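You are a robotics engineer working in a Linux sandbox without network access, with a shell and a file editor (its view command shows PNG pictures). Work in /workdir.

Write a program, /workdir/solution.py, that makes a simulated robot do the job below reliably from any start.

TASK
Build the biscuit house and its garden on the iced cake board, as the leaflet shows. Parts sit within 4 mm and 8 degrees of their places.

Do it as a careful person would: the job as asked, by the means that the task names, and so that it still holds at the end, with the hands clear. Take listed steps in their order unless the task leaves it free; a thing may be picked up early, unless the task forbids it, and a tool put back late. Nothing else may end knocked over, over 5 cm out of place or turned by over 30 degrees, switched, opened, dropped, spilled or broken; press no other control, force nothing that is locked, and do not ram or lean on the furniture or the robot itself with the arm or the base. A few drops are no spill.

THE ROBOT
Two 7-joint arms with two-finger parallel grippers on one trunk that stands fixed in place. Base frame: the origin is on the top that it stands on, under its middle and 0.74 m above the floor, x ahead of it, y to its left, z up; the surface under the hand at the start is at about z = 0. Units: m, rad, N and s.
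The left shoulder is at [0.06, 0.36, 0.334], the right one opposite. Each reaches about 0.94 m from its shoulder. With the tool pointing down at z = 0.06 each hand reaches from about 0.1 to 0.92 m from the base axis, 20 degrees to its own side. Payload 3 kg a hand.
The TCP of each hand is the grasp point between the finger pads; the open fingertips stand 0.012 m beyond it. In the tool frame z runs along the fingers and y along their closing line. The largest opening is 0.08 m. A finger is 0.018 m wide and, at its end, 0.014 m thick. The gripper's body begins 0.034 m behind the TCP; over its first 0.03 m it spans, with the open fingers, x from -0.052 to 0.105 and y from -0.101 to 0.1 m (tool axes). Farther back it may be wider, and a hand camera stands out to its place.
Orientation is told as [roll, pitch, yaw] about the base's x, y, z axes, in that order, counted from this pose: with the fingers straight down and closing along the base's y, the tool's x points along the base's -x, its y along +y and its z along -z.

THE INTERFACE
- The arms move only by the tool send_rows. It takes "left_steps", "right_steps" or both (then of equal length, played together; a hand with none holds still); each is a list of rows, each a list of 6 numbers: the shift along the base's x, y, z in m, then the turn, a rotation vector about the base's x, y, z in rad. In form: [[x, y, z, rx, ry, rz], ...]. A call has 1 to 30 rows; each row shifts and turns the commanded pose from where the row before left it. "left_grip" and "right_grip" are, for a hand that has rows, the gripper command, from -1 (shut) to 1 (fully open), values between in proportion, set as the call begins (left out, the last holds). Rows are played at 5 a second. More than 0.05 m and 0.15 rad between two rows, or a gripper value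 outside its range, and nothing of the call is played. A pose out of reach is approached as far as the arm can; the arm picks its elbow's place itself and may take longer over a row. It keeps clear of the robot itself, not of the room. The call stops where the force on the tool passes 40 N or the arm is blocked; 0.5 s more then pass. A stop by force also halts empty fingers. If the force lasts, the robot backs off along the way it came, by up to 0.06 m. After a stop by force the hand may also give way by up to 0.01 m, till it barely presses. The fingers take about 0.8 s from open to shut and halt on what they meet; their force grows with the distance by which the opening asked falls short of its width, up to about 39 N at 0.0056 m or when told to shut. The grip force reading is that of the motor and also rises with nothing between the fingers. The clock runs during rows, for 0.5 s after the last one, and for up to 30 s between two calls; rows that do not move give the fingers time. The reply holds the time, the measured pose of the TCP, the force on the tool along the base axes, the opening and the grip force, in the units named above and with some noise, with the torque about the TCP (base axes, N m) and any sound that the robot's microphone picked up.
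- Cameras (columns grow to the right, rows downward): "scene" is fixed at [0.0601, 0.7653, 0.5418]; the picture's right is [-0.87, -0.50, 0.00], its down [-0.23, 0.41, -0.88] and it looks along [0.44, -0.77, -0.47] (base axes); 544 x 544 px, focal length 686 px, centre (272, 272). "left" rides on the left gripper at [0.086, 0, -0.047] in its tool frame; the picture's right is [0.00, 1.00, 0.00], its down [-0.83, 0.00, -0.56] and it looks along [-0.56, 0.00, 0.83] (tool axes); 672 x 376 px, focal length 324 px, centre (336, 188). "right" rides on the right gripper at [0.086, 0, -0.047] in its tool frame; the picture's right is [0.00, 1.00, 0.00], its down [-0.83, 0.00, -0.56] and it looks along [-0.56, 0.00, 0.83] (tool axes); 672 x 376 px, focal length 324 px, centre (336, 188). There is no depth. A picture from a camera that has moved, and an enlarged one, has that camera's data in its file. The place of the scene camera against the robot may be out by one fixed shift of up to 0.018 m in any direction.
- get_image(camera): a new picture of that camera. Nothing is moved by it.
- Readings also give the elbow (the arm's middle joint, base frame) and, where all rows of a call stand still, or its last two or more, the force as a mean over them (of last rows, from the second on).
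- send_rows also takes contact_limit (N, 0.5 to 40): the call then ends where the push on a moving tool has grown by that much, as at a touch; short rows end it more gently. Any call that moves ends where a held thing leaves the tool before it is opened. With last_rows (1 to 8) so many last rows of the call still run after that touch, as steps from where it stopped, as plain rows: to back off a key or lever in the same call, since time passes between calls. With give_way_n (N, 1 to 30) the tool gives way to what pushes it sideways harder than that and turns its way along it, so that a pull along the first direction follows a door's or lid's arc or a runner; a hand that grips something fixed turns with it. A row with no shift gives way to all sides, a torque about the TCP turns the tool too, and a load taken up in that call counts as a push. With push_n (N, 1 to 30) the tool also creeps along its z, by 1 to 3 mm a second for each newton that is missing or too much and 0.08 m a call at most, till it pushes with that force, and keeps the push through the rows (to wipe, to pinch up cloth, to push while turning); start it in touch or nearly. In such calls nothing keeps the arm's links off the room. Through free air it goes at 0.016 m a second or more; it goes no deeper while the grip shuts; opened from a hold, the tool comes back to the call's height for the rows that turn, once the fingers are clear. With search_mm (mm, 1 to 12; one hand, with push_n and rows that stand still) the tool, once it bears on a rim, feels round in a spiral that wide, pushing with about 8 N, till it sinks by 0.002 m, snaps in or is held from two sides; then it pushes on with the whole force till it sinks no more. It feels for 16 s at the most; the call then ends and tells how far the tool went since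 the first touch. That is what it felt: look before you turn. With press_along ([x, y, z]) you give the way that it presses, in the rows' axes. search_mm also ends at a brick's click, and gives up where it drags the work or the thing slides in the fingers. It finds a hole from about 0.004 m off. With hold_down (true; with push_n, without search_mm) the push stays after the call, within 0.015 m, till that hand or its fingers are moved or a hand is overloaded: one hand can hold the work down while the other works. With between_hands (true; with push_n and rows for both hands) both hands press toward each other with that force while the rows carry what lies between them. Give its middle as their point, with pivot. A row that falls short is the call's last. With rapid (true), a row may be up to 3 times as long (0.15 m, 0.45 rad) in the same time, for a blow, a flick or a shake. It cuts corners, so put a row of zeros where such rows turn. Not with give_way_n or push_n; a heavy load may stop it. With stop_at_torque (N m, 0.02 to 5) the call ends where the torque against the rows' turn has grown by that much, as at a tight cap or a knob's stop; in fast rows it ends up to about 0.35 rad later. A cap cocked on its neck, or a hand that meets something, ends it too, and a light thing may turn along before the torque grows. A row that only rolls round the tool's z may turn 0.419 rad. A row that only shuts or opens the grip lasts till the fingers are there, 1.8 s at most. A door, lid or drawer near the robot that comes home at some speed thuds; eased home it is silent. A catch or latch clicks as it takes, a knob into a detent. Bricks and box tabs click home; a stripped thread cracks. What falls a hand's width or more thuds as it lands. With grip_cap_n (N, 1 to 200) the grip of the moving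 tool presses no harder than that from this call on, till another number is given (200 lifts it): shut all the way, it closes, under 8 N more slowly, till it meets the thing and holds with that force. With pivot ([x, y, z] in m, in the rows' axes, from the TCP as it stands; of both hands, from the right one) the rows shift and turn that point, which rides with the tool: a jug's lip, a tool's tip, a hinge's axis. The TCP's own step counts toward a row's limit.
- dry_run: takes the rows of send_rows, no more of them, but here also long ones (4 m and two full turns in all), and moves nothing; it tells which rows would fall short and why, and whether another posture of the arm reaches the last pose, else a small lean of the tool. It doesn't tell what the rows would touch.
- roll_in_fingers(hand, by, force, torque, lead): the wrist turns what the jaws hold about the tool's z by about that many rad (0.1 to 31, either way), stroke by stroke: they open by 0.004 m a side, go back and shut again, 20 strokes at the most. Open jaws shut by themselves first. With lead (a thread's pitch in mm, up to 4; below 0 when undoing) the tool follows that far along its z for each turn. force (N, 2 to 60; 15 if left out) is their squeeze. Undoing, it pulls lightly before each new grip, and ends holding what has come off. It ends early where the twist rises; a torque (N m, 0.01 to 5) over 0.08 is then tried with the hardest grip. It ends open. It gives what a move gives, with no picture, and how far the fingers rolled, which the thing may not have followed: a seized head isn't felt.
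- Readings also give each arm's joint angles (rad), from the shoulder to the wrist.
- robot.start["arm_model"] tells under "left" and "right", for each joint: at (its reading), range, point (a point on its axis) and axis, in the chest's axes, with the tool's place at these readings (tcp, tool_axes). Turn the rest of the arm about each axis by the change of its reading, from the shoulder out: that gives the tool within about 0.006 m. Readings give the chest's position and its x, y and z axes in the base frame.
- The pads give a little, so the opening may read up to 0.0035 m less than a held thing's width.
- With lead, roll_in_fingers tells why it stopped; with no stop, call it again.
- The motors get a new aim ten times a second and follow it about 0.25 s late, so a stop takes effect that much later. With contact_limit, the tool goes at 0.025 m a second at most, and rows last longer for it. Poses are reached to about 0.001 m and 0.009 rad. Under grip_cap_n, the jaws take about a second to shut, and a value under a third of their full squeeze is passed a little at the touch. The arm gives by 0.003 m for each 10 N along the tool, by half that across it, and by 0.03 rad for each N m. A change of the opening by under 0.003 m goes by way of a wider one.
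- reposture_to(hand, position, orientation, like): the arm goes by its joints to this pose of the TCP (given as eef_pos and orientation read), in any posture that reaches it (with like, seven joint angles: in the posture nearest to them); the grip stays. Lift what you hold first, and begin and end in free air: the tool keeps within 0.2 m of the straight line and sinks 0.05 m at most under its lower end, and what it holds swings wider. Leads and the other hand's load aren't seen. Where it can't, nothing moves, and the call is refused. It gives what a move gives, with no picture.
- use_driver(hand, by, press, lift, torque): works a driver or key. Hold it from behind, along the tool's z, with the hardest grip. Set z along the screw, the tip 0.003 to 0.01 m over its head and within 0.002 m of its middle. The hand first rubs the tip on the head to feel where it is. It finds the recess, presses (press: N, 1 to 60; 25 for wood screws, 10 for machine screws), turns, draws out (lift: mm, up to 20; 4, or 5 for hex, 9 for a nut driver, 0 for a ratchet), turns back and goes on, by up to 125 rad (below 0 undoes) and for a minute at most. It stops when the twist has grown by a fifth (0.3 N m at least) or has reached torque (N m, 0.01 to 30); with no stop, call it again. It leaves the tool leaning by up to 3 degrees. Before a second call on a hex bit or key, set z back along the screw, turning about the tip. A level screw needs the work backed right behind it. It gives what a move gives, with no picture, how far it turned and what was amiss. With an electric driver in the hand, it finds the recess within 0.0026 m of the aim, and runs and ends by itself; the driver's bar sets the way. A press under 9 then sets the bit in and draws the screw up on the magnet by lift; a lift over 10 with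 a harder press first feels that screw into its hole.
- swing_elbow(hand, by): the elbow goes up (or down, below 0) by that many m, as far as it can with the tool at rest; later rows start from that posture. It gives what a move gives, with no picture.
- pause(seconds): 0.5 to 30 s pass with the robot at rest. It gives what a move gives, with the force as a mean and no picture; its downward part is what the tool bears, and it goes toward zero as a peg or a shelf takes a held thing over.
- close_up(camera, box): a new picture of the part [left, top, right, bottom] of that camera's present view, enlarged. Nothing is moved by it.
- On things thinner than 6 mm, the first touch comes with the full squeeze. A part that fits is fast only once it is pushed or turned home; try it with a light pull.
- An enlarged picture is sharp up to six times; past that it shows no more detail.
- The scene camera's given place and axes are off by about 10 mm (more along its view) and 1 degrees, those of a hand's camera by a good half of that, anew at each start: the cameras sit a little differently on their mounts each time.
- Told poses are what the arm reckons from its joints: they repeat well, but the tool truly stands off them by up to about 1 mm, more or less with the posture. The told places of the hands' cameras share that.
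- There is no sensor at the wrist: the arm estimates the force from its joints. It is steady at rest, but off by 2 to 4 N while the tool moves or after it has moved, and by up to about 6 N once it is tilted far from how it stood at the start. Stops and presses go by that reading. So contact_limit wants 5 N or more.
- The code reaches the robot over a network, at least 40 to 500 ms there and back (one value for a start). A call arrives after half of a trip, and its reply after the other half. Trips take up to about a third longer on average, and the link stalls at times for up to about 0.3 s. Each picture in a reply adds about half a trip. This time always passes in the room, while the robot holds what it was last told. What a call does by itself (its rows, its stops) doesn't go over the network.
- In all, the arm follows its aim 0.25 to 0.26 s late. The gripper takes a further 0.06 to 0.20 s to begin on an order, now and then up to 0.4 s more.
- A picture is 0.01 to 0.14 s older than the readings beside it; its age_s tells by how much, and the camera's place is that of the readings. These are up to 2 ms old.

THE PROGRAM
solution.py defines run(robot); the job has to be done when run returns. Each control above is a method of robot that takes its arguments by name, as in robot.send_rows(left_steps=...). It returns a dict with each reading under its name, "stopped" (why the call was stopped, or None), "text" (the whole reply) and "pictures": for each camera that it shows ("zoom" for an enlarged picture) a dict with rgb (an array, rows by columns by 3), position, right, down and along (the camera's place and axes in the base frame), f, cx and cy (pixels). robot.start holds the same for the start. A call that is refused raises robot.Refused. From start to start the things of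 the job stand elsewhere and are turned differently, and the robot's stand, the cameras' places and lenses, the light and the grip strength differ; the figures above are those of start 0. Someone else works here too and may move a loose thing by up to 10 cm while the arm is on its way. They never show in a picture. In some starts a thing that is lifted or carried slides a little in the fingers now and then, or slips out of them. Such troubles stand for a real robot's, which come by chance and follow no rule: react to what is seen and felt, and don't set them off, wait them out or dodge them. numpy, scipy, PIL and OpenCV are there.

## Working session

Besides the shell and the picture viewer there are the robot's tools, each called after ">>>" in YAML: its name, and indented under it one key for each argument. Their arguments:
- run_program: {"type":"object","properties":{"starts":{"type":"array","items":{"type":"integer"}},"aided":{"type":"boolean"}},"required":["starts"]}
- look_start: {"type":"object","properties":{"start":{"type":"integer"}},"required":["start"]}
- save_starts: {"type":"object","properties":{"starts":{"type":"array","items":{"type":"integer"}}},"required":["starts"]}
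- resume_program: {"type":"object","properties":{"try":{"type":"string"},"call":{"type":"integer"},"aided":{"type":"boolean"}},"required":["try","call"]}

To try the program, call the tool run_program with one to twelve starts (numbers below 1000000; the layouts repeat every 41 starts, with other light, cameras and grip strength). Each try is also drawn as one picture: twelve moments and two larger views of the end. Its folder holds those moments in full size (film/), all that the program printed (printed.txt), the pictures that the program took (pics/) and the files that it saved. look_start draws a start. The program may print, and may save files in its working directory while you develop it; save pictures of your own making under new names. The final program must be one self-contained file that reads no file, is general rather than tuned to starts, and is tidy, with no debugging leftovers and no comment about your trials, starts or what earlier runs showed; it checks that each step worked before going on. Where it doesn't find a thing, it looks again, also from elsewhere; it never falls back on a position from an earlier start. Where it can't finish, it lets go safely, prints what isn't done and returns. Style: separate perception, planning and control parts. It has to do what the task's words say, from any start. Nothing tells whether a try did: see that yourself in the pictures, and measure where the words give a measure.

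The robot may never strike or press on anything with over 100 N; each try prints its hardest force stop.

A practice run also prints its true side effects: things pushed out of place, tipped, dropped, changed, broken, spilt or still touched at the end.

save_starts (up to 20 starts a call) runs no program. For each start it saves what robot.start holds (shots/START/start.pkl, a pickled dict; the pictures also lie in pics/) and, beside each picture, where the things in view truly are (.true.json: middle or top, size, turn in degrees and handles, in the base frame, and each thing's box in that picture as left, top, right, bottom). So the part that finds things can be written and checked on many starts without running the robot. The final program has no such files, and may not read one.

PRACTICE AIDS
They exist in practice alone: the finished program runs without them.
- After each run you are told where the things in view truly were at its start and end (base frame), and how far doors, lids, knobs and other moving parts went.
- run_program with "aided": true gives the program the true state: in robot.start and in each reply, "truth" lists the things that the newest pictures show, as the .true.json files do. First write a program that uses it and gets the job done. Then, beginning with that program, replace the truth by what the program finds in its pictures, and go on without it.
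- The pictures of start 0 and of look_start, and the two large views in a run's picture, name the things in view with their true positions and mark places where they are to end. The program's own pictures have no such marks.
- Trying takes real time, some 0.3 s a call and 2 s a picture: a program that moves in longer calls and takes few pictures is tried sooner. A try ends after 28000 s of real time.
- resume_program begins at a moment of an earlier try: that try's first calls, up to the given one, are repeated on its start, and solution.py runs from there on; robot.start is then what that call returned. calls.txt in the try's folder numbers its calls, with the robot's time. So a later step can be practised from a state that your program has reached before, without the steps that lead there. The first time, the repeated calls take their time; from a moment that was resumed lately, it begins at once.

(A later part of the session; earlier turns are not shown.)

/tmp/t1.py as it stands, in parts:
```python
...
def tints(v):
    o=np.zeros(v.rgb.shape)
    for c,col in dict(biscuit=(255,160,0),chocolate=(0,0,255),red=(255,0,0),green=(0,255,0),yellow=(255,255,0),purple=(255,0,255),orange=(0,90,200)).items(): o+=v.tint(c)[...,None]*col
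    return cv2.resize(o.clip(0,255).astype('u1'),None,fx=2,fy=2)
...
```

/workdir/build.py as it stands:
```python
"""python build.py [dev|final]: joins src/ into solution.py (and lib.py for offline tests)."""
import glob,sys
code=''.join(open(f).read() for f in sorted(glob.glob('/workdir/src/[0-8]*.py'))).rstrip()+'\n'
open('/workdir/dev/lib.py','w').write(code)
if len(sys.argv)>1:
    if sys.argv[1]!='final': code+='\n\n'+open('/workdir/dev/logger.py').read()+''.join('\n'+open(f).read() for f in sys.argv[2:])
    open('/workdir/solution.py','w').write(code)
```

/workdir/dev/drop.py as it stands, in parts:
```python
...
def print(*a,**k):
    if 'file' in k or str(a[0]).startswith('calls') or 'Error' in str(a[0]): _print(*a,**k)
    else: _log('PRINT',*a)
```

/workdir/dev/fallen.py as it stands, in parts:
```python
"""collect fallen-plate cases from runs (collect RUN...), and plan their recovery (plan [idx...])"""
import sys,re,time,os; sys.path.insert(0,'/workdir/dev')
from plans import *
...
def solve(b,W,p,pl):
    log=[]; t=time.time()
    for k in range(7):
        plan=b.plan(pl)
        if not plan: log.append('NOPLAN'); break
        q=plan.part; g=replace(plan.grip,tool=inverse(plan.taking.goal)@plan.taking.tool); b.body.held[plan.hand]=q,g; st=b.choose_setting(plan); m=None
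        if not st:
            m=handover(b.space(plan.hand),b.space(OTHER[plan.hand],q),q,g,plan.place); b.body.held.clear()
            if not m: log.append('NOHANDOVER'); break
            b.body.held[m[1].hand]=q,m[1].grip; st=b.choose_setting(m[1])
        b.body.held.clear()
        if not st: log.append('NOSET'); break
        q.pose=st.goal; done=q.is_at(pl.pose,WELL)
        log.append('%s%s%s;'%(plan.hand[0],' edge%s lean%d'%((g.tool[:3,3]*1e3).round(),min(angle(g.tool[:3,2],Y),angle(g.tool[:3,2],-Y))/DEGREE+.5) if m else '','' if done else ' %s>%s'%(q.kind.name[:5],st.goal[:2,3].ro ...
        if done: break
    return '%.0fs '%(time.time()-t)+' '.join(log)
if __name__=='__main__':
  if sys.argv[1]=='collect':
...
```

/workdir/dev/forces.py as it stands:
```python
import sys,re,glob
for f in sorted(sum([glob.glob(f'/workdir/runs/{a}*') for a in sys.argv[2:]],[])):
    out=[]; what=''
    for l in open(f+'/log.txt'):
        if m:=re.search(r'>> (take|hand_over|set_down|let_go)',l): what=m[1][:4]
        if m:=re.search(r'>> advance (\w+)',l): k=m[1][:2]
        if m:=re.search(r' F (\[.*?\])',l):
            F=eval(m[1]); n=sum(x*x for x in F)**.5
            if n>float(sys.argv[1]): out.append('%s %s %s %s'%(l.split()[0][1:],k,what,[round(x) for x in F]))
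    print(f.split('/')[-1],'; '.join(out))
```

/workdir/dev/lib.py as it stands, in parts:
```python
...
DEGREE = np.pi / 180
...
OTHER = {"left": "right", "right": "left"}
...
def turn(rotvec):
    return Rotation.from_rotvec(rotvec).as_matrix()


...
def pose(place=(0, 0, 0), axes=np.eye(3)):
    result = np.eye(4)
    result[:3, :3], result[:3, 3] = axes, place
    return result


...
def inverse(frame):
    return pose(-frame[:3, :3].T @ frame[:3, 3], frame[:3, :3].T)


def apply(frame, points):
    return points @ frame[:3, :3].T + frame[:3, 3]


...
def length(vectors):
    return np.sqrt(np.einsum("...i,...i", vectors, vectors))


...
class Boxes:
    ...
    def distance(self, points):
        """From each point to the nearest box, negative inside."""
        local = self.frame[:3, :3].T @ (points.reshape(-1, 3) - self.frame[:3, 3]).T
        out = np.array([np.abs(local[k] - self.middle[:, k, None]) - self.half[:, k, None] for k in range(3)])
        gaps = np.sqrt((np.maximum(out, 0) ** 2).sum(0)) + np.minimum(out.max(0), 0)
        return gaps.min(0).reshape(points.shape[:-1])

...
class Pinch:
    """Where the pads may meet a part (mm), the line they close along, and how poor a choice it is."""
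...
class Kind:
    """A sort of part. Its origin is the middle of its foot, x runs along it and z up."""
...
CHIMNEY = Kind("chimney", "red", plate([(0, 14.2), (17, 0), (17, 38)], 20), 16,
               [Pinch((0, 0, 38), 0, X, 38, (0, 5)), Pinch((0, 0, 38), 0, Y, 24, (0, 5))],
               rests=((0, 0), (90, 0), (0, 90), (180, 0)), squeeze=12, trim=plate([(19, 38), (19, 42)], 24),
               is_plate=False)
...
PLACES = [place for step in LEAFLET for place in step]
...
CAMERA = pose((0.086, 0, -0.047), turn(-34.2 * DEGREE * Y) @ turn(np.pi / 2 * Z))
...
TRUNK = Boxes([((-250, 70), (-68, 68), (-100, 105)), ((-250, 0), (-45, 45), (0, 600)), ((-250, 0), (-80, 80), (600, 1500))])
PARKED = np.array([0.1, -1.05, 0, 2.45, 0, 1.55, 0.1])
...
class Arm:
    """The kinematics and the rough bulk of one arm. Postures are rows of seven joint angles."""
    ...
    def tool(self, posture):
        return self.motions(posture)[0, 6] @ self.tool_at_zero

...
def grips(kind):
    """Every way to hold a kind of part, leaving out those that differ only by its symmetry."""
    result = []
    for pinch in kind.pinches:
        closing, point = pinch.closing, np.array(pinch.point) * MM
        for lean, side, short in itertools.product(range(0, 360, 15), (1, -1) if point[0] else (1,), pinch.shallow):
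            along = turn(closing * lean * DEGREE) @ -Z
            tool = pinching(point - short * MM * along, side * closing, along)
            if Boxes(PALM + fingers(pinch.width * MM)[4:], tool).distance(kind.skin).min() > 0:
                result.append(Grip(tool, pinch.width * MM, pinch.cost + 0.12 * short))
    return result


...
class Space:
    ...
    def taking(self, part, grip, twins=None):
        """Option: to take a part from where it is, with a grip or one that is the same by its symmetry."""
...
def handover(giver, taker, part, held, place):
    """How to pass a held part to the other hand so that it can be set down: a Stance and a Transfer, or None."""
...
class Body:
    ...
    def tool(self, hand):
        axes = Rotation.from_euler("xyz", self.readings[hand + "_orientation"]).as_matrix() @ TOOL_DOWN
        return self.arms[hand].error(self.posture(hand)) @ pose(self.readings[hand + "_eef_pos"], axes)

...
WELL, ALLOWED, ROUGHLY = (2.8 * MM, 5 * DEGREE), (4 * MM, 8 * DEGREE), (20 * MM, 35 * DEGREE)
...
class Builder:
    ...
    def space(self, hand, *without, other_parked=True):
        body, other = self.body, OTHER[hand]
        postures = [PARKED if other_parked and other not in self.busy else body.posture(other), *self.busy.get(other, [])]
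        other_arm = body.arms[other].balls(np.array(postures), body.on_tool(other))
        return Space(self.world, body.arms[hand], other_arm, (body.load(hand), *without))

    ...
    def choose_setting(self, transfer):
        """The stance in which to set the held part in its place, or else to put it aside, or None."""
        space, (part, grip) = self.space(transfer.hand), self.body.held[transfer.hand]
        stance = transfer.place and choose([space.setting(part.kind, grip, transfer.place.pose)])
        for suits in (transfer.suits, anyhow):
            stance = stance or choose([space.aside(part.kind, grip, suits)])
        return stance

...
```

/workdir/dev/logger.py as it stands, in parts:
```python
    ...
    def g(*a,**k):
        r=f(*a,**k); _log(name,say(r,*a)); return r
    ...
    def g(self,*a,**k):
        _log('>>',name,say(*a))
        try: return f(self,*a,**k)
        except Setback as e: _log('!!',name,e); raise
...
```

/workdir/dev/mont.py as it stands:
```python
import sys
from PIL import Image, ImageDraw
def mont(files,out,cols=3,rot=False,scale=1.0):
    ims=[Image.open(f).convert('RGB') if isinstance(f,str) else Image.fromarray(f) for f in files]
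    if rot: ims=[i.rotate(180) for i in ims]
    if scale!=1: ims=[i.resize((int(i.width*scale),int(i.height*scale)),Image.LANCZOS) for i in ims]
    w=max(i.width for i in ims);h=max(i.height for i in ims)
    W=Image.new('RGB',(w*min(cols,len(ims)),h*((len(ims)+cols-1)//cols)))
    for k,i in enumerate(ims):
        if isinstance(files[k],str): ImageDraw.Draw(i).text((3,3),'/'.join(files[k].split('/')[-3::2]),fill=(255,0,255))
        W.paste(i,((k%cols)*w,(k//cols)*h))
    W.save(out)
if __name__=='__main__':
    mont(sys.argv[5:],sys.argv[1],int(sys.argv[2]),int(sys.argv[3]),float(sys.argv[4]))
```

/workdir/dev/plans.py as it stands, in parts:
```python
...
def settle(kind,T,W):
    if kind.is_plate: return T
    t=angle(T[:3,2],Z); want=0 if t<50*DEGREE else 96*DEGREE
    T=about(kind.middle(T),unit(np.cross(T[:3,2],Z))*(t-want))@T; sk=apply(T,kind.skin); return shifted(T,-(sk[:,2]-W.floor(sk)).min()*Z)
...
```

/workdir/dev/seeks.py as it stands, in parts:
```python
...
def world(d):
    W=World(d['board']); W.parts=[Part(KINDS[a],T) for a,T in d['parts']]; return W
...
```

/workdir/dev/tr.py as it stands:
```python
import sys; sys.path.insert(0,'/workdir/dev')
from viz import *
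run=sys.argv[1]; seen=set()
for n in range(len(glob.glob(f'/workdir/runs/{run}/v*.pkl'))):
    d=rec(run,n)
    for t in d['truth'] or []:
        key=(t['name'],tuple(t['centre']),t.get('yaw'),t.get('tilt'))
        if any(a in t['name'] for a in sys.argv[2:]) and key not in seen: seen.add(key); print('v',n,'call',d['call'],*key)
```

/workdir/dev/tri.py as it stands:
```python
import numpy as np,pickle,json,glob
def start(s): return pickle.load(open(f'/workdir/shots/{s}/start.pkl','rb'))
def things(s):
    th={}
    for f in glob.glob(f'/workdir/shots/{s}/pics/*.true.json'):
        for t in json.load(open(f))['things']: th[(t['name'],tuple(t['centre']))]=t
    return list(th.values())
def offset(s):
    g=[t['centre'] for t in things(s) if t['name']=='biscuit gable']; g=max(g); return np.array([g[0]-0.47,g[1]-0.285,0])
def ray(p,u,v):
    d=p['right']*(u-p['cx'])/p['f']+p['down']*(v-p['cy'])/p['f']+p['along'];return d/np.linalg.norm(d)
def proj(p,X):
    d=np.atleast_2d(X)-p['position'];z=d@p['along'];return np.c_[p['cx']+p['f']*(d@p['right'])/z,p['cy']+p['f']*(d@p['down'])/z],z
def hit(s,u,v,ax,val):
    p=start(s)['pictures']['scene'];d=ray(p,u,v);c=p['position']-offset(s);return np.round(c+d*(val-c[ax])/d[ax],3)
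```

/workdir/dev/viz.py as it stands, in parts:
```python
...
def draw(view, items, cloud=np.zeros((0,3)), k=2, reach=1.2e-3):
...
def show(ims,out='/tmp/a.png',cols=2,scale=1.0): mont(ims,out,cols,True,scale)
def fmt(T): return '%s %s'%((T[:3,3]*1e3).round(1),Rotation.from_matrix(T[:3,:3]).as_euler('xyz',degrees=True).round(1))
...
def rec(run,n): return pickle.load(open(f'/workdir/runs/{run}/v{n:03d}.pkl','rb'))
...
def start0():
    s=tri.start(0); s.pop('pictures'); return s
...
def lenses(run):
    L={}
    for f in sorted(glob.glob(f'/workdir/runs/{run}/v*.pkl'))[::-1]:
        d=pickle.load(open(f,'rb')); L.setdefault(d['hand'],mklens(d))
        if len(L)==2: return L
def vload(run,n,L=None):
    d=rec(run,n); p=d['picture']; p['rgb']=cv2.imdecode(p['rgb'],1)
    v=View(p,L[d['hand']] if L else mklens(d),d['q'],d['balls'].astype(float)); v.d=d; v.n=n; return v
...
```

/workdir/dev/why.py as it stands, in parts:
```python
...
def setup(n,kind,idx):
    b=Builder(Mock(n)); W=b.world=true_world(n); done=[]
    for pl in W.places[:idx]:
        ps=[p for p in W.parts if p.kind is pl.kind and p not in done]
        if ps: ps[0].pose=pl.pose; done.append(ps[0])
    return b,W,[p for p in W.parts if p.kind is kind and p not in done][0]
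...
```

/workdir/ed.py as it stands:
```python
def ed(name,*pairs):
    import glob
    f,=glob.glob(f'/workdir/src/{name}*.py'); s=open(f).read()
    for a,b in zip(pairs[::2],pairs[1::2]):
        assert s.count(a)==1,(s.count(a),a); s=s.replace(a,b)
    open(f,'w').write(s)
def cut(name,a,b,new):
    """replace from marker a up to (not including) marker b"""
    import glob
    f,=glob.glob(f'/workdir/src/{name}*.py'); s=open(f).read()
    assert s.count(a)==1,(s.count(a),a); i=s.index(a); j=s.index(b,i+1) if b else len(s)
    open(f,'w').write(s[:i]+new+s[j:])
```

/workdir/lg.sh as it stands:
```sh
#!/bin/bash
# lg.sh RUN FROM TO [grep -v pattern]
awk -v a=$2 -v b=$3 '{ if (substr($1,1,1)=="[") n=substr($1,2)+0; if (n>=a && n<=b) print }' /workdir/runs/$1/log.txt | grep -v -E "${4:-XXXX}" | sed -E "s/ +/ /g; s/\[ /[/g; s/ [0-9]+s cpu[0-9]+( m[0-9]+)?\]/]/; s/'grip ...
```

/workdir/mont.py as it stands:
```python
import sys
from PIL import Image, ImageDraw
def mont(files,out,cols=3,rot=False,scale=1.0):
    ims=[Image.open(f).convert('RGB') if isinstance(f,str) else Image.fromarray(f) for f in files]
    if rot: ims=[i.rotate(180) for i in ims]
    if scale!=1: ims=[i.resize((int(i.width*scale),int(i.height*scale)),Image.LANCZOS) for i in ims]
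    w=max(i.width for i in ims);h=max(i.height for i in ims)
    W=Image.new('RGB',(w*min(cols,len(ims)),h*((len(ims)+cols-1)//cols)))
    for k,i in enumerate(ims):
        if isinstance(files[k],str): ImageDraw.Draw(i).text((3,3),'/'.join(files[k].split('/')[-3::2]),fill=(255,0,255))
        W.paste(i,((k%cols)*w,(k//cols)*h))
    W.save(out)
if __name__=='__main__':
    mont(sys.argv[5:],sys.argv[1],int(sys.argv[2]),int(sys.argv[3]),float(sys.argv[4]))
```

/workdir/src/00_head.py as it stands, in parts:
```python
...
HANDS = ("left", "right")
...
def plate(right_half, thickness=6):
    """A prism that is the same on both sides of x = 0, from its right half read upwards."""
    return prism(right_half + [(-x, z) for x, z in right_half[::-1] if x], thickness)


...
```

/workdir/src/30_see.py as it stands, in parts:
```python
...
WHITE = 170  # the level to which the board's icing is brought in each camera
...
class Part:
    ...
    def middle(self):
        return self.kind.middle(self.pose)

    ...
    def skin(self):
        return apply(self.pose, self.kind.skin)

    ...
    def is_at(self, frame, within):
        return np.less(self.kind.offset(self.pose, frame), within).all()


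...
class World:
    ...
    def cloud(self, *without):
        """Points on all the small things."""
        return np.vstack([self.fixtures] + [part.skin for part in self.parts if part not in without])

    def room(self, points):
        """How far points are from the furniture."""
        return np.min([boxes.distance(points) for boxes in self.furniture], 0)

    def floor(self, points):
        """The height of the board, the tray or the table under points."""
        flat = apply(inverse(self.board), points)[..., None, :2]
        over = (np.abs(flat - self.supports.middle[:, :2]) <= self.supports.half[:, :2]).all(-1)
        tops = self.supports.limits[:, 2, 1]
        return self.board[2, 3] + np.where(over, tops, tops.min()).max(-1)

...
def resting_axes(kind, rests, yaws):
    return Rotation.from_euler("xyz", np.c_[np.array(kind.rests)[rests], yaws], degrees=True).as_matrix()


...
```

```bash
cd /workdir && cat > dev/tumble.py <<'E'
"""random fallen poses: tumble.py "[place idx...]" "seeds" """
import sys,time; sys.path.insert(0,'/workdir/dev')
from plans import *
from why import setup
import fallen,lib
from scipy.optimize import minimize
from scipy.ndimage import maximum_filter
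lib.PATIENCE=90
def field_(W,p):
    c=W.cloud(p); g=np.mgrid[-.1:.8:.002,-.9:.7:.002].transpose(1,2,0); H=W.floor(np.insert(g,2,0,2)); H2=np.zeros_like(H)
    ij=np.round((c[:,:2]-(-.1,-.9))/.002).astype(int); np.maximum.at(H2,tuple(ij.T),c[:,2]); return np.maximum(H,grey_closing(H2,(4,4)))
def rest(kind,middle,axes,H):
    sk=np.vstack([kind.skin,kind.solid.vertices])-kind.solid.middle; com=kind.skin.mean(0)-kind.solid.middle
    def h(v,axes):
        R=turn(np.r_[v,0])@axes; P=sk@R.T; ij=np.round((P[:,:2]+middle[:2]-(-.1,-.9))/.002).astype(int)
        return (H[tuple(ij.T)]-P[:,2]).max(),R
    for s in (.15,.15,.05,.02,.005):
        for _ in range(12):
            V=[s*np.array([np.cos(a),np.sin(a)]) for a in np.arange(24)*np.pi/12]+[np.zeros(2)]
            z,R=min((h(v,axes) for v in V[::-1]),key=lambda r:r[0]+r[1][2]@com)
            if np.allclose(R,axes): break
            axes=R
    return pose(np.r_[middle[:2],z]-axes@kind.solid.middle,axes)
def case(idx,seed):
    r=np.random.default_rng(seed*100+idx); kind=PLACES[idx][0]
    while True:
        n=int(r.integers(41))
        try: b,W,p=setup(n,kind,idx)
        except IndexError: continue
        pl=W.places[idx]; H=field_(W,p)
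        for _ in range(20):
            m=p.middle+r.uniform(0,.9)*(pl.middle-p.middle)+r.normal(size=3)*(.04 if kind.is_round else .025)
            T=rest(kind,m,Rotation.random(random_state=r).as_matrix() if not kind.is_plate else resting_axes(kind,[1],[r.uniform(0,360)])[0],H); q=Part(kind,T)
            if (q.skin[:,2]-W.floor(q.skin)).min()<(.002 if kind.is_round else .006 if kind is CHIMNEY else .012) and W.room(q.skin).min()>0 and min(length(q.skin[:,:2]-(.06,y)).min() for y in (-.36,.36))>.085 and TRUNK.distance(q.skin).min()>0:
                p.pose=T; b.confirm=lambda *a:None; return n,b,W,p,pl
def solve(b,W,p,pl):
    log=[]; t=time.time()
    for k in range(6):
        plan=b.plan(pl)
        if not plan: log.append('NOPLAN'); break
        q=plan.part; g=replace(plan.grip,tool=inverse(plan.taking.goal)@plan.taking.tool); b.body.held[plan.hand]=q,g; st=b.choose_setting(plan); m=None
        if not st:
            m=handover(b.space(plan.hand),b.space(OTHER[plan.hand],q),q,g,plan.place); b.body.held.clear()
            if not m: log.append('NOHANDOVER'); break
            b.body.held[m[1].hand]=q,m[1].grip; st=b.choose_setting(m[1])
        b.body.held.clear()
        if not st: log.append('NOSET'); break
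        q.pose=st.goal; done=q.is_at(pl.pose,WELL)
        log.append('%s%s%s%s;'%(plan.hand[0],(g.tool[:3,3]*1e3).round().astype(int),'H'*bool(m),'' if done else ' >'+q.kind.name[:5]))
        if done: break
        if not q.kind.is_plate: q.pose=settle(q.kind,st.goal,W)
    else: log.append('LOOP')
    return '%.0fs '%(time.time()-t)+' '.join(log)
if __name__=='__main__':
  for seed in eval(sys.argv[2]):
    for idx in eval(sys.argv[1]):
        n,b,W,p,pl=case(idx,seed)
        print(idx,seed,'L%d'%n,p.kind.name[:5],(apply(inverse(W.board),p.middle)*1e3).round().astype(int),'up',p.pose[2,:3].round(1),solve(b,W,p,pl),flush=True)
E
cat > /tmp/e.py <<'E'
from ed import *
ed('10','''               [Pinch((0, 0, 38), 0, X, 38, (0, 5)), Pinch((0, 0, 38), 0, Y, 24, (0, 5))],
''','''               [Pinch((0, 0, 38), 0, X, 38, (0, 5)), Pinch((0, 0, 38), 0, Y, 24, (0, 5)),
                Pinch((0, 0, 22), 1, X, 34, (0, 5, 9)), Pinch((0, 0, 25), 1, Y, 20, (0, 5, 10))],
''')
E
python - < /tmp/e.py; python build.py; (timeout 560 python dev/tumble.py "[7]" "range(0,30)" > /tmp/s0.txt 2>&1 &  timeout 560 python dev/tumble.py "[14,15,16]" "range(0,14)" > /tmp/s2.txt 2>&1; wait); cat /tmp/s0.txt /tmp/s2.txt
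```

```text
7 0 L38 chimn [ 61 -33  28] up [-0.9  0.2 -0.3] 55s NOPLAN
7 1 L4 chimn [ -41 -147   11] up [ 0.  -1.   0.1] 8s l[  0 -13  22];
7 2 L4 chimn [ -35 -206   -2] up [ 0.  -1.   0.1] 6s l[ 0 -8 40];
7 3 L39 chimn [105 -53  15] up [-0.2  1.   0.2] 2s l[ 0  6 43];
7 4 L7 chimn [ -93 -210   -2] up [0.  1.  0.1] 3s l[ 0  5 37];
7 5 L29 chimn [ -33 -358    5] up [ 1.  -0.   0.1] 10s l[ 8  0 23];
7 6 L40 chimn [-80 -84  15] up [-0.  1. -0.] 5s l[ 0  7 42];
7 7 L12 chimn [148 -44   1] up [-0.3 -0.   1. ] 1s r[-1  0 41];
7 8 L23 chimn [-44 -24  27] up [ 0.1  0.2 -1. ] 32s l[ 0  7 18] >chimn; l[ 0  3 36] >chimn; r[ 0  0 41];
7 9 L19 chimn [-207  -45    0] up [-0. -0. -1.] 18s r[-1  0 22] >chimn; r[-13   0  25] >chimn; l[ 0  0 41];
7 10 L2 chimn [ 21 -32  11] up [-0.  -1.   0.1] 76s NOPLAN
7 11 L31 chimn [100 -60  18] up [-1.  -0.   0.1] 3s r[-7  0 42];
7 12 L25 chimn [ -23 -202    5] up [ 1.  -0.   0.1] 2s l[ 3  0 40];
7 13 L7 chimn [-59 -61  15] up [-0.   1.   0.1] 9s l[ 0  3 23];
7 14 L27 chimn [-29 -50  28] up [-0. -0. -1.] 20s r[ 0  7 18] >chimn; r[ 0  3 23];
7 15 L24 chimn [146 -61  -1] up [-0.4  0.9  0.3] 3s r[ 0  8 41];
7 16 L21 chimn [-94  42  22] up [ 0.3  0.9 -0.3] 60s NOPLAN
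7 17 L27 chimn [-103 -209    5] up [-1.  -0.   0.1] 1s l[-3  0 40];
7 18 L16 chimn [  41 -101   23] up [ 0.   0.8 -0.6] 93s r[ 0 10 16] >chimn; r[ 0  9 14] >chimn; r[ 0 12 19] >chimn; l[ 2  0 41];
7 19 L29 chimn [-20 -83  19] up [ 0.1  1.  -0.3] 4s l[ 0  7 26];
7 20 L16 chimn [  78 -131   11] up [-0.   1.   0.1] 5s l[ 0  8 42];
7 21 L24 chimn [181 -85 -12] up [ 0.  -1.   0.1] 15s l[ 0 -4 36] >chimn; l[ 0  0 41];
7 22 L29 chimn [  46 -161   10] up [-0.   1.   0.1] 2s r[ 0  5 38];
7 23 L31 chimn [ 161 -156    3] up [-0.   0.2 -1. ] 103s l[ 0 -2 18] >chimn; l[ 0  6 16] >chimn; r[ 0  8 40];
7 24 L18 chimn [ 171 -178  -12] up [ 0.  -1.   0.1] 18s r[  0 -12  22] >chimn; l[ 0  0 41];
14 0 L6 orang [ -76 -449  -14] up [ 0.4  0.9 -0.3] 128s r[2 9 5] >orang; l[ 3  9 12] >orang; l[ 0  0 19];
15 0 L38 purpl [ -99 -215   -4] up [ 0.6  0.8 -0.3] 155s l[5 8 5] >purpl; r[3 5 7] >purpl; l[ 4  7 11] >purpl; l[ 2  3 18];
16 0 L22 yello [ -85 -151   12] up [0.1 0.3 0.9] 2s l[ 1  3 19];
14 1 L6 orang [ -28 -355   -4] up [-0.6 -0.8 -0.3] 23s r[-7 -7 11] >orang; l[-3  1 19];
15 1 L25 purpl [   8 -175   -4] up [ 0.1  1.  -0.3] 17s l[ 0 11  8] >purpl; l[ 0  0 19];
16 1 L9 yello [  45 -173   -4] up [-0.4 -0.9 -0.3] 50s r[ -1 -10   8] >yello; l[  3 -10   8] >yello; l[ 1 -2 19];
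14 2 L0 orang [  98 -325   -2] up [-0.7  0.7  0.2] 157s r[-3  5 11] >orang; l[0 6 7] >orang; l[ 0  0 19];
```

```bash
cd /workdir && cat > /tmp/e.py <<'E'
from ed import *
ed('10','''Pinch((0, 0, 25), 1, Y, 20, (0, 5, 10))],
''','''Pinch((0, 0, 25), 1, Y, 20, (0, 5, 10)),
                Pinch((12, 0, 21), 2, Z, 42, (0, 5))],
''')
ed('40','''            along = turn(closing * lean * DEGREE) @ -Z
''','''            along = turn(closing * lean * DEGREE) @ -(X if closing[2] else Z)
''')
E
python - < /tmp/e.py; python build.py; (timeout 400 python dev/tumble.py "[7]" "[0,10,16]" > /tmp/s0.txt 2>&1 & ) ; grep -n "calibrate\|board" runs/026_start58/log.txt | cut -c1-170 | tail -5; python - <<'E'
import sys; sys.path.insert(0,'/workdir/dev')
from viz import *
import glob
run='026_start58'; N=len(glob.glob(f'/workdir/runs/{run}/v*.pkl')); last={}
for n in range(N):
    d=rec(run,n)
    for t in d['truth'] or []:
        if 'board' in t['name'] or 'tray' in t['name']:
            if last.get(t['name'])!=t['centre']: print(n,d.get('call'),t['name'],t['centre'],t['yaw'])
            last[t['name']]=t['centre']
print(fmt(d['board']))
E
python dev/tr.py 026_start58 wall door; python dev/forces.py 5 026
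```

```text
38:[26 35s cpu4 m166] see_board [ 357.  -209.6   26.3] [ 0.2 -0.6 -0.1] sup 1.00 n 342 rough 0.06 doubt 0.81
41:[28 39s cpu4 m169] see_board [ 352.2 -202.7   27. ] [-0.5  0.6  0.2] sup 1.00 n 341 rough 0.07 doubt 1.27
44:[30 42s cpu4 m172] see_board [ 355.6 -200.5   26. ] [0.2 0.8 0.1] sup 0.99 n 289 rough 0.07 doubt 1.28
45:[30 42s cpu5 m173] calibrate [ 355.3 -205.    22.5] [ 0.  0. -0.]
76:[58 84s cpu10 m198] calibrate [ 355.  -205.4   22.4] [0. 0. 0.]
2 6 iced cake board [0.355, -0.204, 0.021] -90.0
[ 355.  -205.4   22.4] [0. 0. 0.]
v 0 call 2 biscuit wall (0.24, 0.085, 0.039) -90.0 0
v 0 call 2 biscuit wall (0.286, 0.085, 0.039) -90.0 0
v 0 call 2 biscuit door (0.305, -0.44, 0.032) -90.0 0
v 28 call 70 biscuit wall (0.39, -0.186, 0.108) -179.0 0
v 29 call 72 biscuit wall (0.39, -0.186, 0.109) -179.0 0
v 30 call 77 biscuit wall (0.39, -0.186, 0.052) -180.0 0
v 33 call 89 biscuit wall (0.39, -0.106, 0.108) -179.0 0
v 34 call 91 biscuit wall (0.39, -0.106, 0.108) -180.0 0
v 35 call 96 biscuit wall (0.39, -0.106, 0.052) 179.0 0
v 40 call 115 biscuit wall (0.39, -0.105, 0.052) 180.0 0
v 48 call 148 biscuit door (0.327, -0.146, 0.098) 90.0 0
v 49 call 151 biscuit door (0.328, -0.146, 0.098) 90.0 0
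v 50 call 155 biscuit door (0.325, -0.146, 0.101) 90.0 0
v 52 call 163 biscuit door (0.326, -0.146, 0.045) 90.0 0
v 74 call 277 biscuit wall (0.39, -0.104, 0.052) 180.0 0
v 74 call 277 biscuit wall (0.39, -0.184, 0.052) -180.0 0
v 74 call 277 biscuit door (0.326, -0.145, 0.045) 90.0 0
v 129 call 537 biscuit wall (0.39, -0.185, 0.052) -180.0 0
v 132 call 549 biscuit wall (0.392, -0.104, 0.052) -180.0 0
v 132 call 549 biscuit wall (0.392, -0.184, 0.052) -179.0 0
v 132 call 549 biscuit door (0.328, -0.145, 0.045) 91.0 0
026_start53 388 fe take [6, -2, 0]
026_start56 667 or take [-4, 2, 1]; 668 or take [-4, 2, 1]
026_start58 534 ye take [-2, 4, 7]
026_start60 180 ro take [3, -1, 4]
026_start61 267 sh take [-6, 0, -2]
026_start63 260 ro take [3, 1, 4]
026_start64 156 do take [1, 3, 5]
```

```bash
cd /workdir && ./lg.sh 026_start58 528 560 "zzz" 170; ./lg.sh 026_start58 255 278 "view\|fit" 170; cat /tmp/s0.txt
```

```text
[528] view 127 left f 741 eye [0.353 -0.188 0.146] along [-0.17 -0.29 -0.94]
[529] repost right [-0.06 -0.4 -0.01 2.34 0.19 1.48 -1.36] dq 0.01 [0.2 0.8 -0.2] w 0.0251 
[530] repost right [-0.22 0.25 -0.03 2.23 0.39 1.4 -2.82] dq 0.02 [0.1 0. -1.1] w 0.0251 
[531] view 128 right f 1474 eye [0.528 -0.448 0.133] along [-0.7 0.69 -0.16]
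[531] track yellow gumdrop [127, 128] [320.3 -246.1 75.4] [-0.5 -0.3 44.9] sup 0.94 n 31 rough 0.28 doubt 0.97 moved [0.5 -0.3 0.1] [-0.2 -0.3 -0. ]
[532] rows left 8 [-0.1 0.6 -39. 2.1 10.1 0. ] -> [0.321, -0.2471, 0.0542] [-0.007, 0.262, -2.091] F [-0.1, -1.2, 1.9] w 0.017 4.9 
[533] rows left 7 [0. 0.1 -11.6 -3.9 3.6 -0.2] {lim: 7} -> [0.321, -0.2471, 0.0448] [-0.007, 0.253, -2.091] F [-1.4, 1.0, 4.6] w 0.017 4.9 
[534] rows left 2 [0. 0.1 -2.2 3.9 -0.9 -0.2] {lim: 7} -> [0.3208, -0.2469, 0.0435] [-0.007, 0.253, -2.091] F [-1.5, 3.9, 6.9] w 0.0173 5.6 
[535] rows left 4 [0. 0. 0. 0. 0. 0.] {cap: 15, 'left_grip': -0.38} -> [0.3206, -0.2469, 0.0437] [-0.009, 0.253, -2.091] F [-0.5, -0.2, 1.1] w 0.0253 0.0 
[536] rows left 14 [-8.9 -15.6 67.6 0. 0. 0. ] -> [0.3127, -0.2618, 0.1075] [-0.009, 0.251, -2.091] F [-0.3, 0.1, -1.4] w 0.0253 0.1 
[537] view 129 left f 737 eye [0.344 -0.202 0.159] along [-0.18 -0.29 -0.94]
[538] view 130 right f 1474 eye [0.528 -0.448 0.133] along [-0.7 0.69 -0.16]
[538] fit_resting yellow gumdrop [321.3 -246.7 24.5] [-14.2 -8.7 6.8] sup 1.00 n 66 rough 0.18 doubt 1.30
[538] >> advance yellow gumdrop 1
[538] >> take left [321.3 -246.7 24.5] [-16.5 2.1 44.7] grip [3. 0. 19.] tool [6. -2. -81.] q [1.1 0.7 0.1 1.8 -0.3 0.6 -0. ]
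[539] rows left 4 [0. 0. 0. 0. 0. 0.] {cap: 15, 'left_grip': -0.15} -> [0.3128, -0.2619, 0.1073] [-0.009, 0.253, -2.091] F [0.7, -0.7, -0.7] w 0.0343 0.1 
[539] >> come_to left [318.8 -245.6 43.1] [6. -2. -81.] goal [321.1 -246.9 24.5] [-16.5 2.1 37.7]
[540] repost right [-0.05 -0.4 -0.02 2.34 0.2 1.48 -1.36] dq 0.01 [0.1 0.4 -0.4] w 0.0251 
[541] repost right [0.1 -1.05 0. 2.45 0. 1.55 0.1 ] dq 0.00 [0.5 -0.3 -0.3] w 0.0251 
[542] repost left [1.12 0.6 0.08 1.84 -0.23 0.67 -0.06] dq 0.03 [0. -1.1 0.3] w 0.0343 
[543] view 131 left f 711 eye [0.293 -0.167 0.138] along [0.17 -0.57 -0.8 ]
[544] rows left 30 [5.9 0.3 -52.6 3. -0.8 1.6] {lim: 7} -> [0.318, -0.2446, 0.0539] [0.112, -0.021, -1.422] F [1.1, -1.0, 0.8] w 0.0343 0.0 
[545] rows left 7 [1.4 0.1 -12.3 0.7 -0.2 0.4] {lim: 7} -> [0.3183, -0.2448, 0.0406] [0.112, -0.021, -1.422] F [1.2, -0.8, 1.7] w 0.0343 0.1 
[546] rows left 9 [0. 0. 0. 0. 0. 0.] {cap: 5, 'left_grip': -1.0} -> [0.3189, -0.2449, 0.0412] [0.112, -0.021, -1.42] F [-0.5, -0.4, 0.6] w 0.0168 5.7 
[547] rows left 9 [0.2 0.3 41.7 -5. 2.8 3. ] -> [0.3189, -0.2447, 0.0826] [0.108, -0.027, -1.417] F [1.1, -0.9, -1.8] w 0.0168 5.8 
[547] >> come_to left [320.4 -248.6 41.2] [0. 14. -75.] goal [320. -245.4 22.4] [0. 0. 45.]
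[548] repost left [1.09 0.78 0.1 1.5 -0.12 1.11 -0.07] dq 0.04 [0.3 -1.3 0.4] w 0.0168 
[549] view 132 left f 718 eye [0.3 -0.183 0.144] along [0.09 -0.34 -0.94]
[550] repost right [-0.16 -0.01 -0.11 2.07 0.25 1.56 -2.69] dq 0.03 [0.4 0.1 -0.1] w 0.0251 
[551] repost right [-0.15 0.07 -0.11 2.16 0.27 1.39 -2.74] dq 0.03 [0.3 0.1 0.2] w 0.0251 
[552] view 133 right f 1474 eye [0.572 -0.491 0.246] along [-0.65 0.64 -0.41]
[552] track yellow gumdrop [132, 133] [320.3 -247.3 74.5] [0.1 -0.1 44.8] sup 0.93 n 42 rough 0.26 doubt 0.93 moved [-0.4 -0.5 -1.2] [0.3 -0.1 0. ]
[553] rows left 8 [-0.3 1.9 -38.1 -2.7 -0.8 -0. ] -> [0.3202, -0.247, 0.0539] [0.002, 0.248, -1.314] F [0.0, -0.8, 1.0] w 0.0168 5.4 
[554] rows left 7 [0.3 0. -11.4 -4.6 -1.3 0.1] {lim: 7} -> [0.321, -0.2475, 0.0429] [0.009, 0.239, -1.313] F [1.2, -0.2, 2.6] w 0.0168 5.7 
[555] rows left 4 [0. 0. 0. 0. 0. 0.] {cap: 15, 'left_grip': -0.38} -> [0.3203, -0.2469, 0.043] [0.002, 0.234, -1.314] F [0.3, -0.9, 1.1] w 0.0248 0.1 
[556] rows left 15 [4.2 -16.5 67.9 0. 0. 0. ] -> [0.3253, -0.2635, 0.11] [0.0, 0.234, -1.314] F [-1.1, 0.2, -1.4] w 0.0248 0.1 
[557] view 134 left f 742 eye [0.305 -0.197 0.16 ] along [0.09 -0.35 -0.93]
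[558] view 135 right f 1475 eye [0.572 -0.491 0.246] along [-0.65 0.64 -0.41]
[558] fit_resting yellow gumdrop [320.9 -243.7 22.5] [-0. 0. -22.3] sup 1.00 n 51 rough 0.24 doubt 0.68
[559] repost right [-0.04 -0.48 -0.18 2.29 0.06 1.48 -1.42] dq 0.01 [0.2 0.6 0.1] w 0.0251 
[560] repost right [0.05 -1.04 -0.22 2.42 -0.15 1.56 -0.1 ] dq 0.01 [0.6 0. 0.1] w 0.0251 
[255] repost right [0.17 -0.06 0.07 2.82 0.01 0.38 -1.34] dq 0.03 [-0.9 0.1 -0.1] w 0.0046 
[256] view 72 right f 443 eye [0.426 -0.355 0.163] along [-0.01 0.57 -0.82]
[257] repost left [0.44 -0.65 0.19 2.57 -0.26 0.88 0.48] dq 0.00 [0.1 -1.3 0.8] w 0.0129 
[258] repost left [0.79 -0.25 0.38 2.68 -0.51 0.22 0.87] dq 0.02 [-0.6 -1.3 0.3] w 0.0129 
[259] view 73 left f 1335 eye [0.178 -0.032 0.255] along [0.64 -0.64 -0.42]
[259] track short tree half [72, 73] [422.3 -273.3 78.1] [-0.4 0.5 90.4] sup 0.95 n 115 rough 0.13 doubt 1.28 moved [-2.8 0.2 -0.3] [-0.2 0.6 0.4]
[260] rows right 8 [1.1 2.5 -38.6 9.5 7.4 -6. ] -> [0.4218, -0.2682, 0.0832] [0.005, -0.007, 1.576] F [-1.4, -0.4, 0.3] w 0.0046 13.7 
[261] rows right 10 [0.1 0.1 -17.3 4.6 0.4 -8.1] {lim: 7} -> [0.4221, -0.2687, 0.0712] [0.007, -0.01, 1.56] F [0.6, -1.6, 1.5] w 0.0046 13.1 TOUCH row 10
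[262] rows right 3 [-0.2 0.6 -5.3 1.6 -1.6 7.9] {lim: 7} -> [0.4223, -0.2688, 0.0711] [0.005, -0.014, 1.566] F [-0.7, -1.4, 1.3] w 0.0046 13.4 TOUCH row 3
[263] rows right 2 [-1.6 0.7 5. -2.4 0.4 1.9] -> [0.4202, -0.2673, 0.0755] [0.005, -0.014, 1.566] F [-0.8, 0.6, -1.7] w 0.0046 14.1 
[264] rows right 6 [0.5 -0.8 -9.6 -2.4 0.4 1.9] {lim: 7} -> [0.4218, -0.2682, 0.0714] [0.002, -0.012, 1.566] F [0.8, -1.0, 0.6] w 0.0046 13.1 TOUCH row 6
[265] rows right 4 [-1.1 0.1 -5.5 -0.4 3.4 1.9] {lim: 7} -> [0.4216, -0.2682, 0.0714] [0.002, -0.009, 1.569] F [-1.9, -0.4, -0.2] w 0.0046 13.8 TOUCH row 4
[266] rows right 2 [1.5 0.1 5. 2.6 3.4 -1.1] -> [0.4222, -0.2674, 0.0766] [0.009, -0.016, 1.567] F [-1.3, 0.1, -1.4] w 0.0046 13.1 
[267] rows right 6 [0.9 -0.7 -10.7 -4.4 -3.6 0.8] {lim: 7} -> [0.4232, -0.2687, 0.0711] [0.007, -0.014, 1.569] F [-1.0, -0.7, 0.4] w 0.0046 13.5 TOUCH row 6
[268] rows right 3 [-0.1 0.6 -5.2 -2.4 -1.6 -1.2] {lim: 7} -> [0.4233, -0.2686, 0.0712] [0.009, -0.016, 1.569] F [-0.6, -1.1, -0.3] w 0.0046 13.3 TOUCH row 3
[269] rows right 2 [-1.4 2. 5. -4.4 -3.6 -1.2] -> [0.422, -0.2655, 0.0765] [0.007, -0.004, 1.569] F [-1.6, 0.7, -0.7] w 0.0046 14.1 
[270] rows right 6 [-0.1 -1.1 -10.6 7.5 -1.7 -1.1] {lim: 7} -> [0.4219, -0.2659, 0.0735] [0.007, -0.004, 1.569] F [-0.8, 0.3, 0.2] w 0.0046 14.4 TOUCH row 4
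[271] rows right 5 [0. -0.7 -7.6 7.5 -1.7 -1.1] {lim: 7} -> [0.4224, -0.2663, 0.0727] [0.002, -0.009, 1.567] F [-1.3, 0.5, 0.2] w 0.0046 13.8 TOUCH row 4
[272] rows right 2 [-0.5 -3.3 5. 2.6 3.3 0.9] -> [0.4209, -0.269, 0.0783] [0.009, -0.015, 1.569] F [-0.7, 1.0, 0.3] w 0.0046 14.2 
[273] rows right 7 [1. -0.6 -12.4 -3.4 -3.6 -1.2] {lim: 7} -> [0.4223, -0.2707, 0.0682] [0.007, -0.012, 1.571] F [-0.9, -0.4, -0.3] w 0.0046 13.4 TOUCH row 7
[274] rows right 2 [-0.4 1.1 -2.3 -0.4 -1.6 -3.2] {lim: 7} -> [0.4219, -0.2698, 0.067] [0.005, -0.009, 1.567] F [0.8, -3.5, 0.5] w 0.0046 13.7 
[275] rows right 4 [0. 0. 0. 0. 0. 0.] {cap: 15, 'right_grip': -0.68} -> [0.4218, -0.2699, 0.0669] [0.005, -0.009, 1.567] F [-0.1, 0.9, -0.9] w 0.0126 0.0 
[276] rows right 15 [0.1 -0. 70. 0. 0. 0. ] -> [0.4213, -0.2686, 0.1365] [0.005, -0.007, 1.567] F [-1.3, -0.3, -1.3] w 0.0126 0.1 
[277] view 74 left f 1419 eye [0.178 -0.031 0.255] along [0.64 -0.65 -0.42]
[278] view 75 right f 524 eye [0.426 -0.353 0.178] along [-0.01 0.58 -0.82]
[278] track short tree half [74, 75] [421.9 -270.4 22.2] [0.2 0. 90.4] sup 1.00 n 182 rough 0.12 doubt 0.89 moved [0. 1.1 -0.3] [0.2 0. 0.4]
[278] >> advance short tree half 1
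[278] >> take right [416.4 -545.3 9.4] [-2. 0.2 90.3] grip [1. 0. 40.] tool [-2. 30. 89.] q [-0.2 0.3 -0.2 2.6 -1.6 0.4 -0.5]
```

```bash
cd /workdir && sed -n '/^class Solid/,/^class Boxes/p' src/00_head.py; cat /tmp/s0.txt; cat > /tmp/d3.py <<'E'
import sys; sys.path.insert(0,'/workdir/dev')
from viz import *
from seeks import world
SLAB=Kind('slab','icing',plate([(116,-2),(116,0)],312))
ims=[]
for run,n in (('026_start60',72),('026_start60',71),('026_start58',2),('026_start58',159)):
    v=vload(run,n,lenses(run)); W=world(rec(run,max(n,30)))
    v.tints['icing']=np.uint8(np.interp((v.rgb*v.lens.gains).min(2)/WHITE,(.35,1),(0,100)))
    ims.append(draw(v,[(SLAB,W.board)],W.cloud() if n>30 else W.fixtures,k=1,reach=1.5e-3))
show(ims)
E
python /tmp/d3.py
```

```text
class Solid:
    """A closed mesh; its faces run anticlockwise as seen from outside."""

    def __init__(self, vertices, faces):
        self.vertices, self.faces = vertices, [np.array(face) for face in faces]
        areas = np.array([np.cross(vertices[f], vertices[np.roll(f, -1)]).sum(0) / 2 for f in self.faces])
        rims = np.array([length(vertices[f] - vertices[np.roll(f, -1)]).sum() for f in self.faces])
        self.normals, self.broad = unit(areas), length(areas) / rims > 5 * MM
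        self.anchors = vertices[[face[0] for face in faces]]
        owner = {(a, b): k for k, face in enumerate(self.faces) for a, b in zip(face, np.roll(face, -1))}
        self.edges = np.array([(a, b, k, owner[b, a]) for (a, b), k in owner.items()])
        self.middle = (vertices.max(0) + vertices.min(0)) / 2
        self.half = np.ptp(vertices, axis=0) / 2

    @cached_property
    def skin(self):
        """Points all over the surface."""
        a, b = self.edges[self.edges[:, 0] < self.edges[:, 1], :2].T
        points = [self.vertices, along_lines(self.vertices[a], self.vertices[b], GRAIN)[0]]
        for face, normal in zip(self.faces, self.normals):
            corners = self.vertices[face]
            first = unit(corners[1] - corners[0])
            axes = np.array([first, np.cross(normal, first)])
            flat = ((corners - corners[0]) @ axes.T / GRAIN).astype(np.float32)
            grid = itertools.product(*(np.arange(low, high).tolist() for low, high in zip(flat.min(0), flat.max(0))))
            inner = [point for point in grid if cv2.pointPolygonTest(flat, point, True) > 0.3]
            points.append(corners[0] + np.reshape(inner, (-1, 2)) @ axes * GRAIN)
        return np.vstack(points)

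    def outline(self, eye):
        """Points on the silhouette as seen from eye, and the direction out of it at each.

        The edges of a broad face that is seen at a glancing angle are left out, since its colour pales.
        """
        facing = ((eye - self.anchors) * self.normals).sum(1) > 0
        plain = facing & ~(self.broad & (self.normals @ unit(eye - self.middle) < 0.25))
        starts, ends = self.vertices[self.edges[plain[self.edges[:, 2]] & ~facing[self.edges[:, 3]], :2].T]
        shortening = length(np.cross(unit(ends - starts), unit(eye - starts)))
        points, tangents = along_lines(starts, ends, 1.5 * MM / (shortening + 0.01))
        outward = unit(np.cross(tangents, eye - points))
        axes = np.linalg.svd((self.middle - eye)[None])[2]

        def seen(places):
            local = (places - eye) @ axes.T
            return np.clip(local[:, 1:] / local[:, :1], -4, 4)

        low, span = seen(self.vertices).min(0), np.ptp(seen(self.vertices), axis=0)
        corners, beside = (np.int32(10.5 + 280 * (seen(p) - low) / span) for p in (self.vertices, points + MM * outward))
        shadow = np.zeros((301, 301), np.uint8)
        for face in itertools.compress(self.faces, facing):
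            cv2.fillPoly(shadow, [corners[face]], 1)
        clear = shadow[tuple(beside.clip(0, 300).T[::-1])] == 0
        return points[clear], outward[clear]


def prism(outline, thickness):
    """An anticlockwise outline in the x-z plane (mm), drawn out along y."""
    n = len(outline)
    vertices = np.vstack([np.insert(np.array(outline, float), 1, side * thickness / 2, 1) for side in (-1, 1)])
    rim = [[k, k + n, (k + 1) % n + n, (k + 1) % n] for k in range(n)]
    return Solid(vertices * MM, [list(range(n)), list(range(2 * n - 1, n - 1, -1))] + rim)


def plate(right_half, thickness=6):
    """A prism that is the same on both sides of x = 0, from its right half read upwards."""
    return prism(right_half + [(-x, z) for x, z in right_half[::-1] if x], thickness)


def lathe(profile, sides):
    """A profile of (radius, height) pairs in mm, turned about z."""
    angles = np.arange(sides) * 2 * np.pi / sides
    vertices = np.array([(r * np.cos(a), r * np.sin(a), z) for r, z in profile for a in angles])
    index = np.arange(len(vertices)).reshape(-1, sides)
    bands = [[low[k - 1], low[k], high[k], high[k - 1]] for low, high in zip(index, index[1:]) for k in range(sides)]
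    return Solid(vertices * MM, [index[0, ::-1], index[-1]] + bands)


class Boxes:
```

View /tmp/a.png

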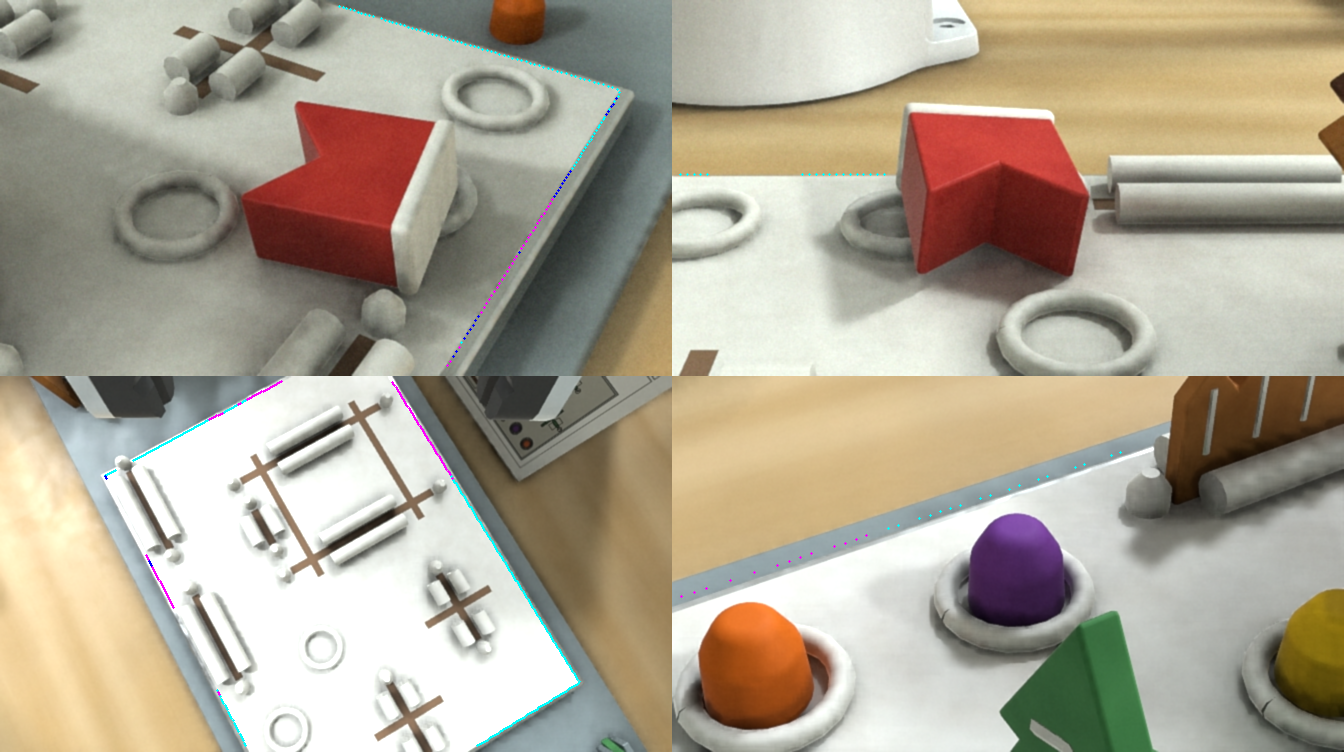

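```bash
cd /workdir && cat /tmp/s0.txt; python - <<'E'
import sys; sys.path.insert(0,'/workdir/dev')
from viz import *
for h in HANDS:
    a=Arm(start0(),h); C=a.tool(PARKED)@CAMERA; print(h,C[:3,3].round(2),C[:3,2].round(2))
    for off in ((0,0),(-.05,-.1),(0,-.2)):
        P=np.array([(.355+off[0]+x,-.005+off[1]+y,.0226) for x in(-.12,.12) for y in (-.16,.16)])
        l=apply(inverse(C),P); print((l[:,:2]/l[:,2:]*324+(336,188)).round().tolist())
    l=apply(inverse(CAMERA),np.array([(0,0,.012),(.009,.05,.012)])); print('tips',(l[:,:2]/l[:,2:]*324+(336,188)).round().tolist())
E
sed -n 1,110p src/00_head.py
```

```text
left [0.22 0.34 0.55] [ 0.71 -0.01 -0.71]
[[-71.0, -122.0], [193.0, -122.0], [53.0, 70.0], [237.0, 72.0]]
[[-201.0, -184.0], [87.0, -186.0], [-27.0, 40.0], [168.0, 41.0]]
[[-233.0, -121.0], [27.0, -122.0], [-61.0, 69.0], [122.0, 71.0]]
tips [[336.0, 315.0], [512.0, 295.0]]
right [ 0.22 -0.33  0.55] [ 0.71  0.02 -0.71]
[[470.0, -122.0], [734.0, -121.0], [429.0, 72.0], [613.0, 70.0]]
[[392.0, -187.0], [684.0, -185.0], [373.0, 42.0], [571.0, 41.0]]
[[302.0, -123.0], [570.0, -122.0], [312.0, 72.0], [498.0, 71.0]]
tips [[336.0, 315.0], [512.0, 295.0]]
"""Builds the biscuit house and its garden on the iced cake board, in the leaflet's order.

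The file has five parts: shapes, known sizes (the kit, the room and the robot), perception (where
things are), planning (how to take, carry and set them down) and control (moving and checking).
Poses are 4 x 4 matrices; lengths are in metres unless a name or a comment says mm.
"""
import heapq
import itertools
import time
from collections import Counter
from dataclasses import dataclass, field, replace
from functools import cached_property, lru_cache, partial

import cv2
import numpy as np
from scipy.linalg import block_diag
from scipy.ndimage import gaussian_filter1d, grey_closing, maximum_filter1d, minimum_filter1d
from scipy.optimize import least_squares
from scipy.spatial import cKDTree
from scipy.spatial.transform import Rotation

MM = 0.001
DEGREE = np.pi / 180
HANDS = ("left", "right")
OTHER = {"left": "right", "right": "left"}
X, Y, Z = np.eye(3)
RANDOM = np.random.default_rng(0)


class Setback(Exception):
    """A step did not work; the caller looks again and tries anew. lost is a part that went missing in it."""

    def __init__(self, why, lost=None):
        super().__init__(why)
        self.lost = lost


# ======================================================================================
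# Shapes
# ======================================================================================

GRAIN = 3 * MM  # spacing of the points that stand for a surface


def turn(rotvec):
    return Rotation.from_rotvec(rotvec).as_matrix()


def turn_vector(matrix):
    return Rotation.from_matrix(matrix).as_rotvec()


def pose(place=(0, 0, 0), axes=np.eye(3)):
    result = np.eye(4)
    result[:3, :3], result[:3, 3] = axes, place
    return result


def spot(x, y, z=0, yaw=0):
    """A pose from mm and degrees."""
    return pose(np.array([x, y, z]) * MM, turn(Z * yaw * DEGREE))


def inverse(frame):
    return pose(-frame[:3, :3].T @ frame[:3, 3], frame[:3, :3].T)


def apply(frame, points):
    return points @ frame[:3, :3].T + frame[:3, 3]


def about(point, rotvec):
    """The motion that turns space about a point."""
    axes = turn(rotvec)
    return pose(point - axes @ point, axes)


def shifted(frame, by):
    return pose(by) @ frame


def difference(start, end):
    """The shift and the rotation vector that lead from one pose to another."""
    return np.r_[end[:3, 3] - start[:3, 3], turn_vector(end[:3, :3] @ start[:3, :3].T)]


def length(vectors):
    return np.sqrt(np.einsum("...i,...i", vectors, vectors))


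def unit(vectors):
    return vectors / np.maximum(length(vectors), 1e-12)[..., None]


def angle(first, second):
    return np.arccos(np.clip(unit(first) @ unit(second), -1, 1))


def balls(points, radius):
    """Rows of centre and radius."""
    return np.c_[points, np.broadcast_to(radius, len(points))]


def along_lines(starts, ends, spacing):
    """Evenly spread points on line segments, and the segments' directions at them."""
    counts = np.maximum(1, np.round(length(ends - starts) / spacing)).astype(int)
    line = np.repeat(np.arange(len(counts)), counts)
    share = (np.arange(len(line)) - (np.cumsum(counts) - counts)[line] + 0.5) / counts[line]
    return starts[line] + share[:, None] * (ends - starts)[line], unit(ends - starts)[line]
```

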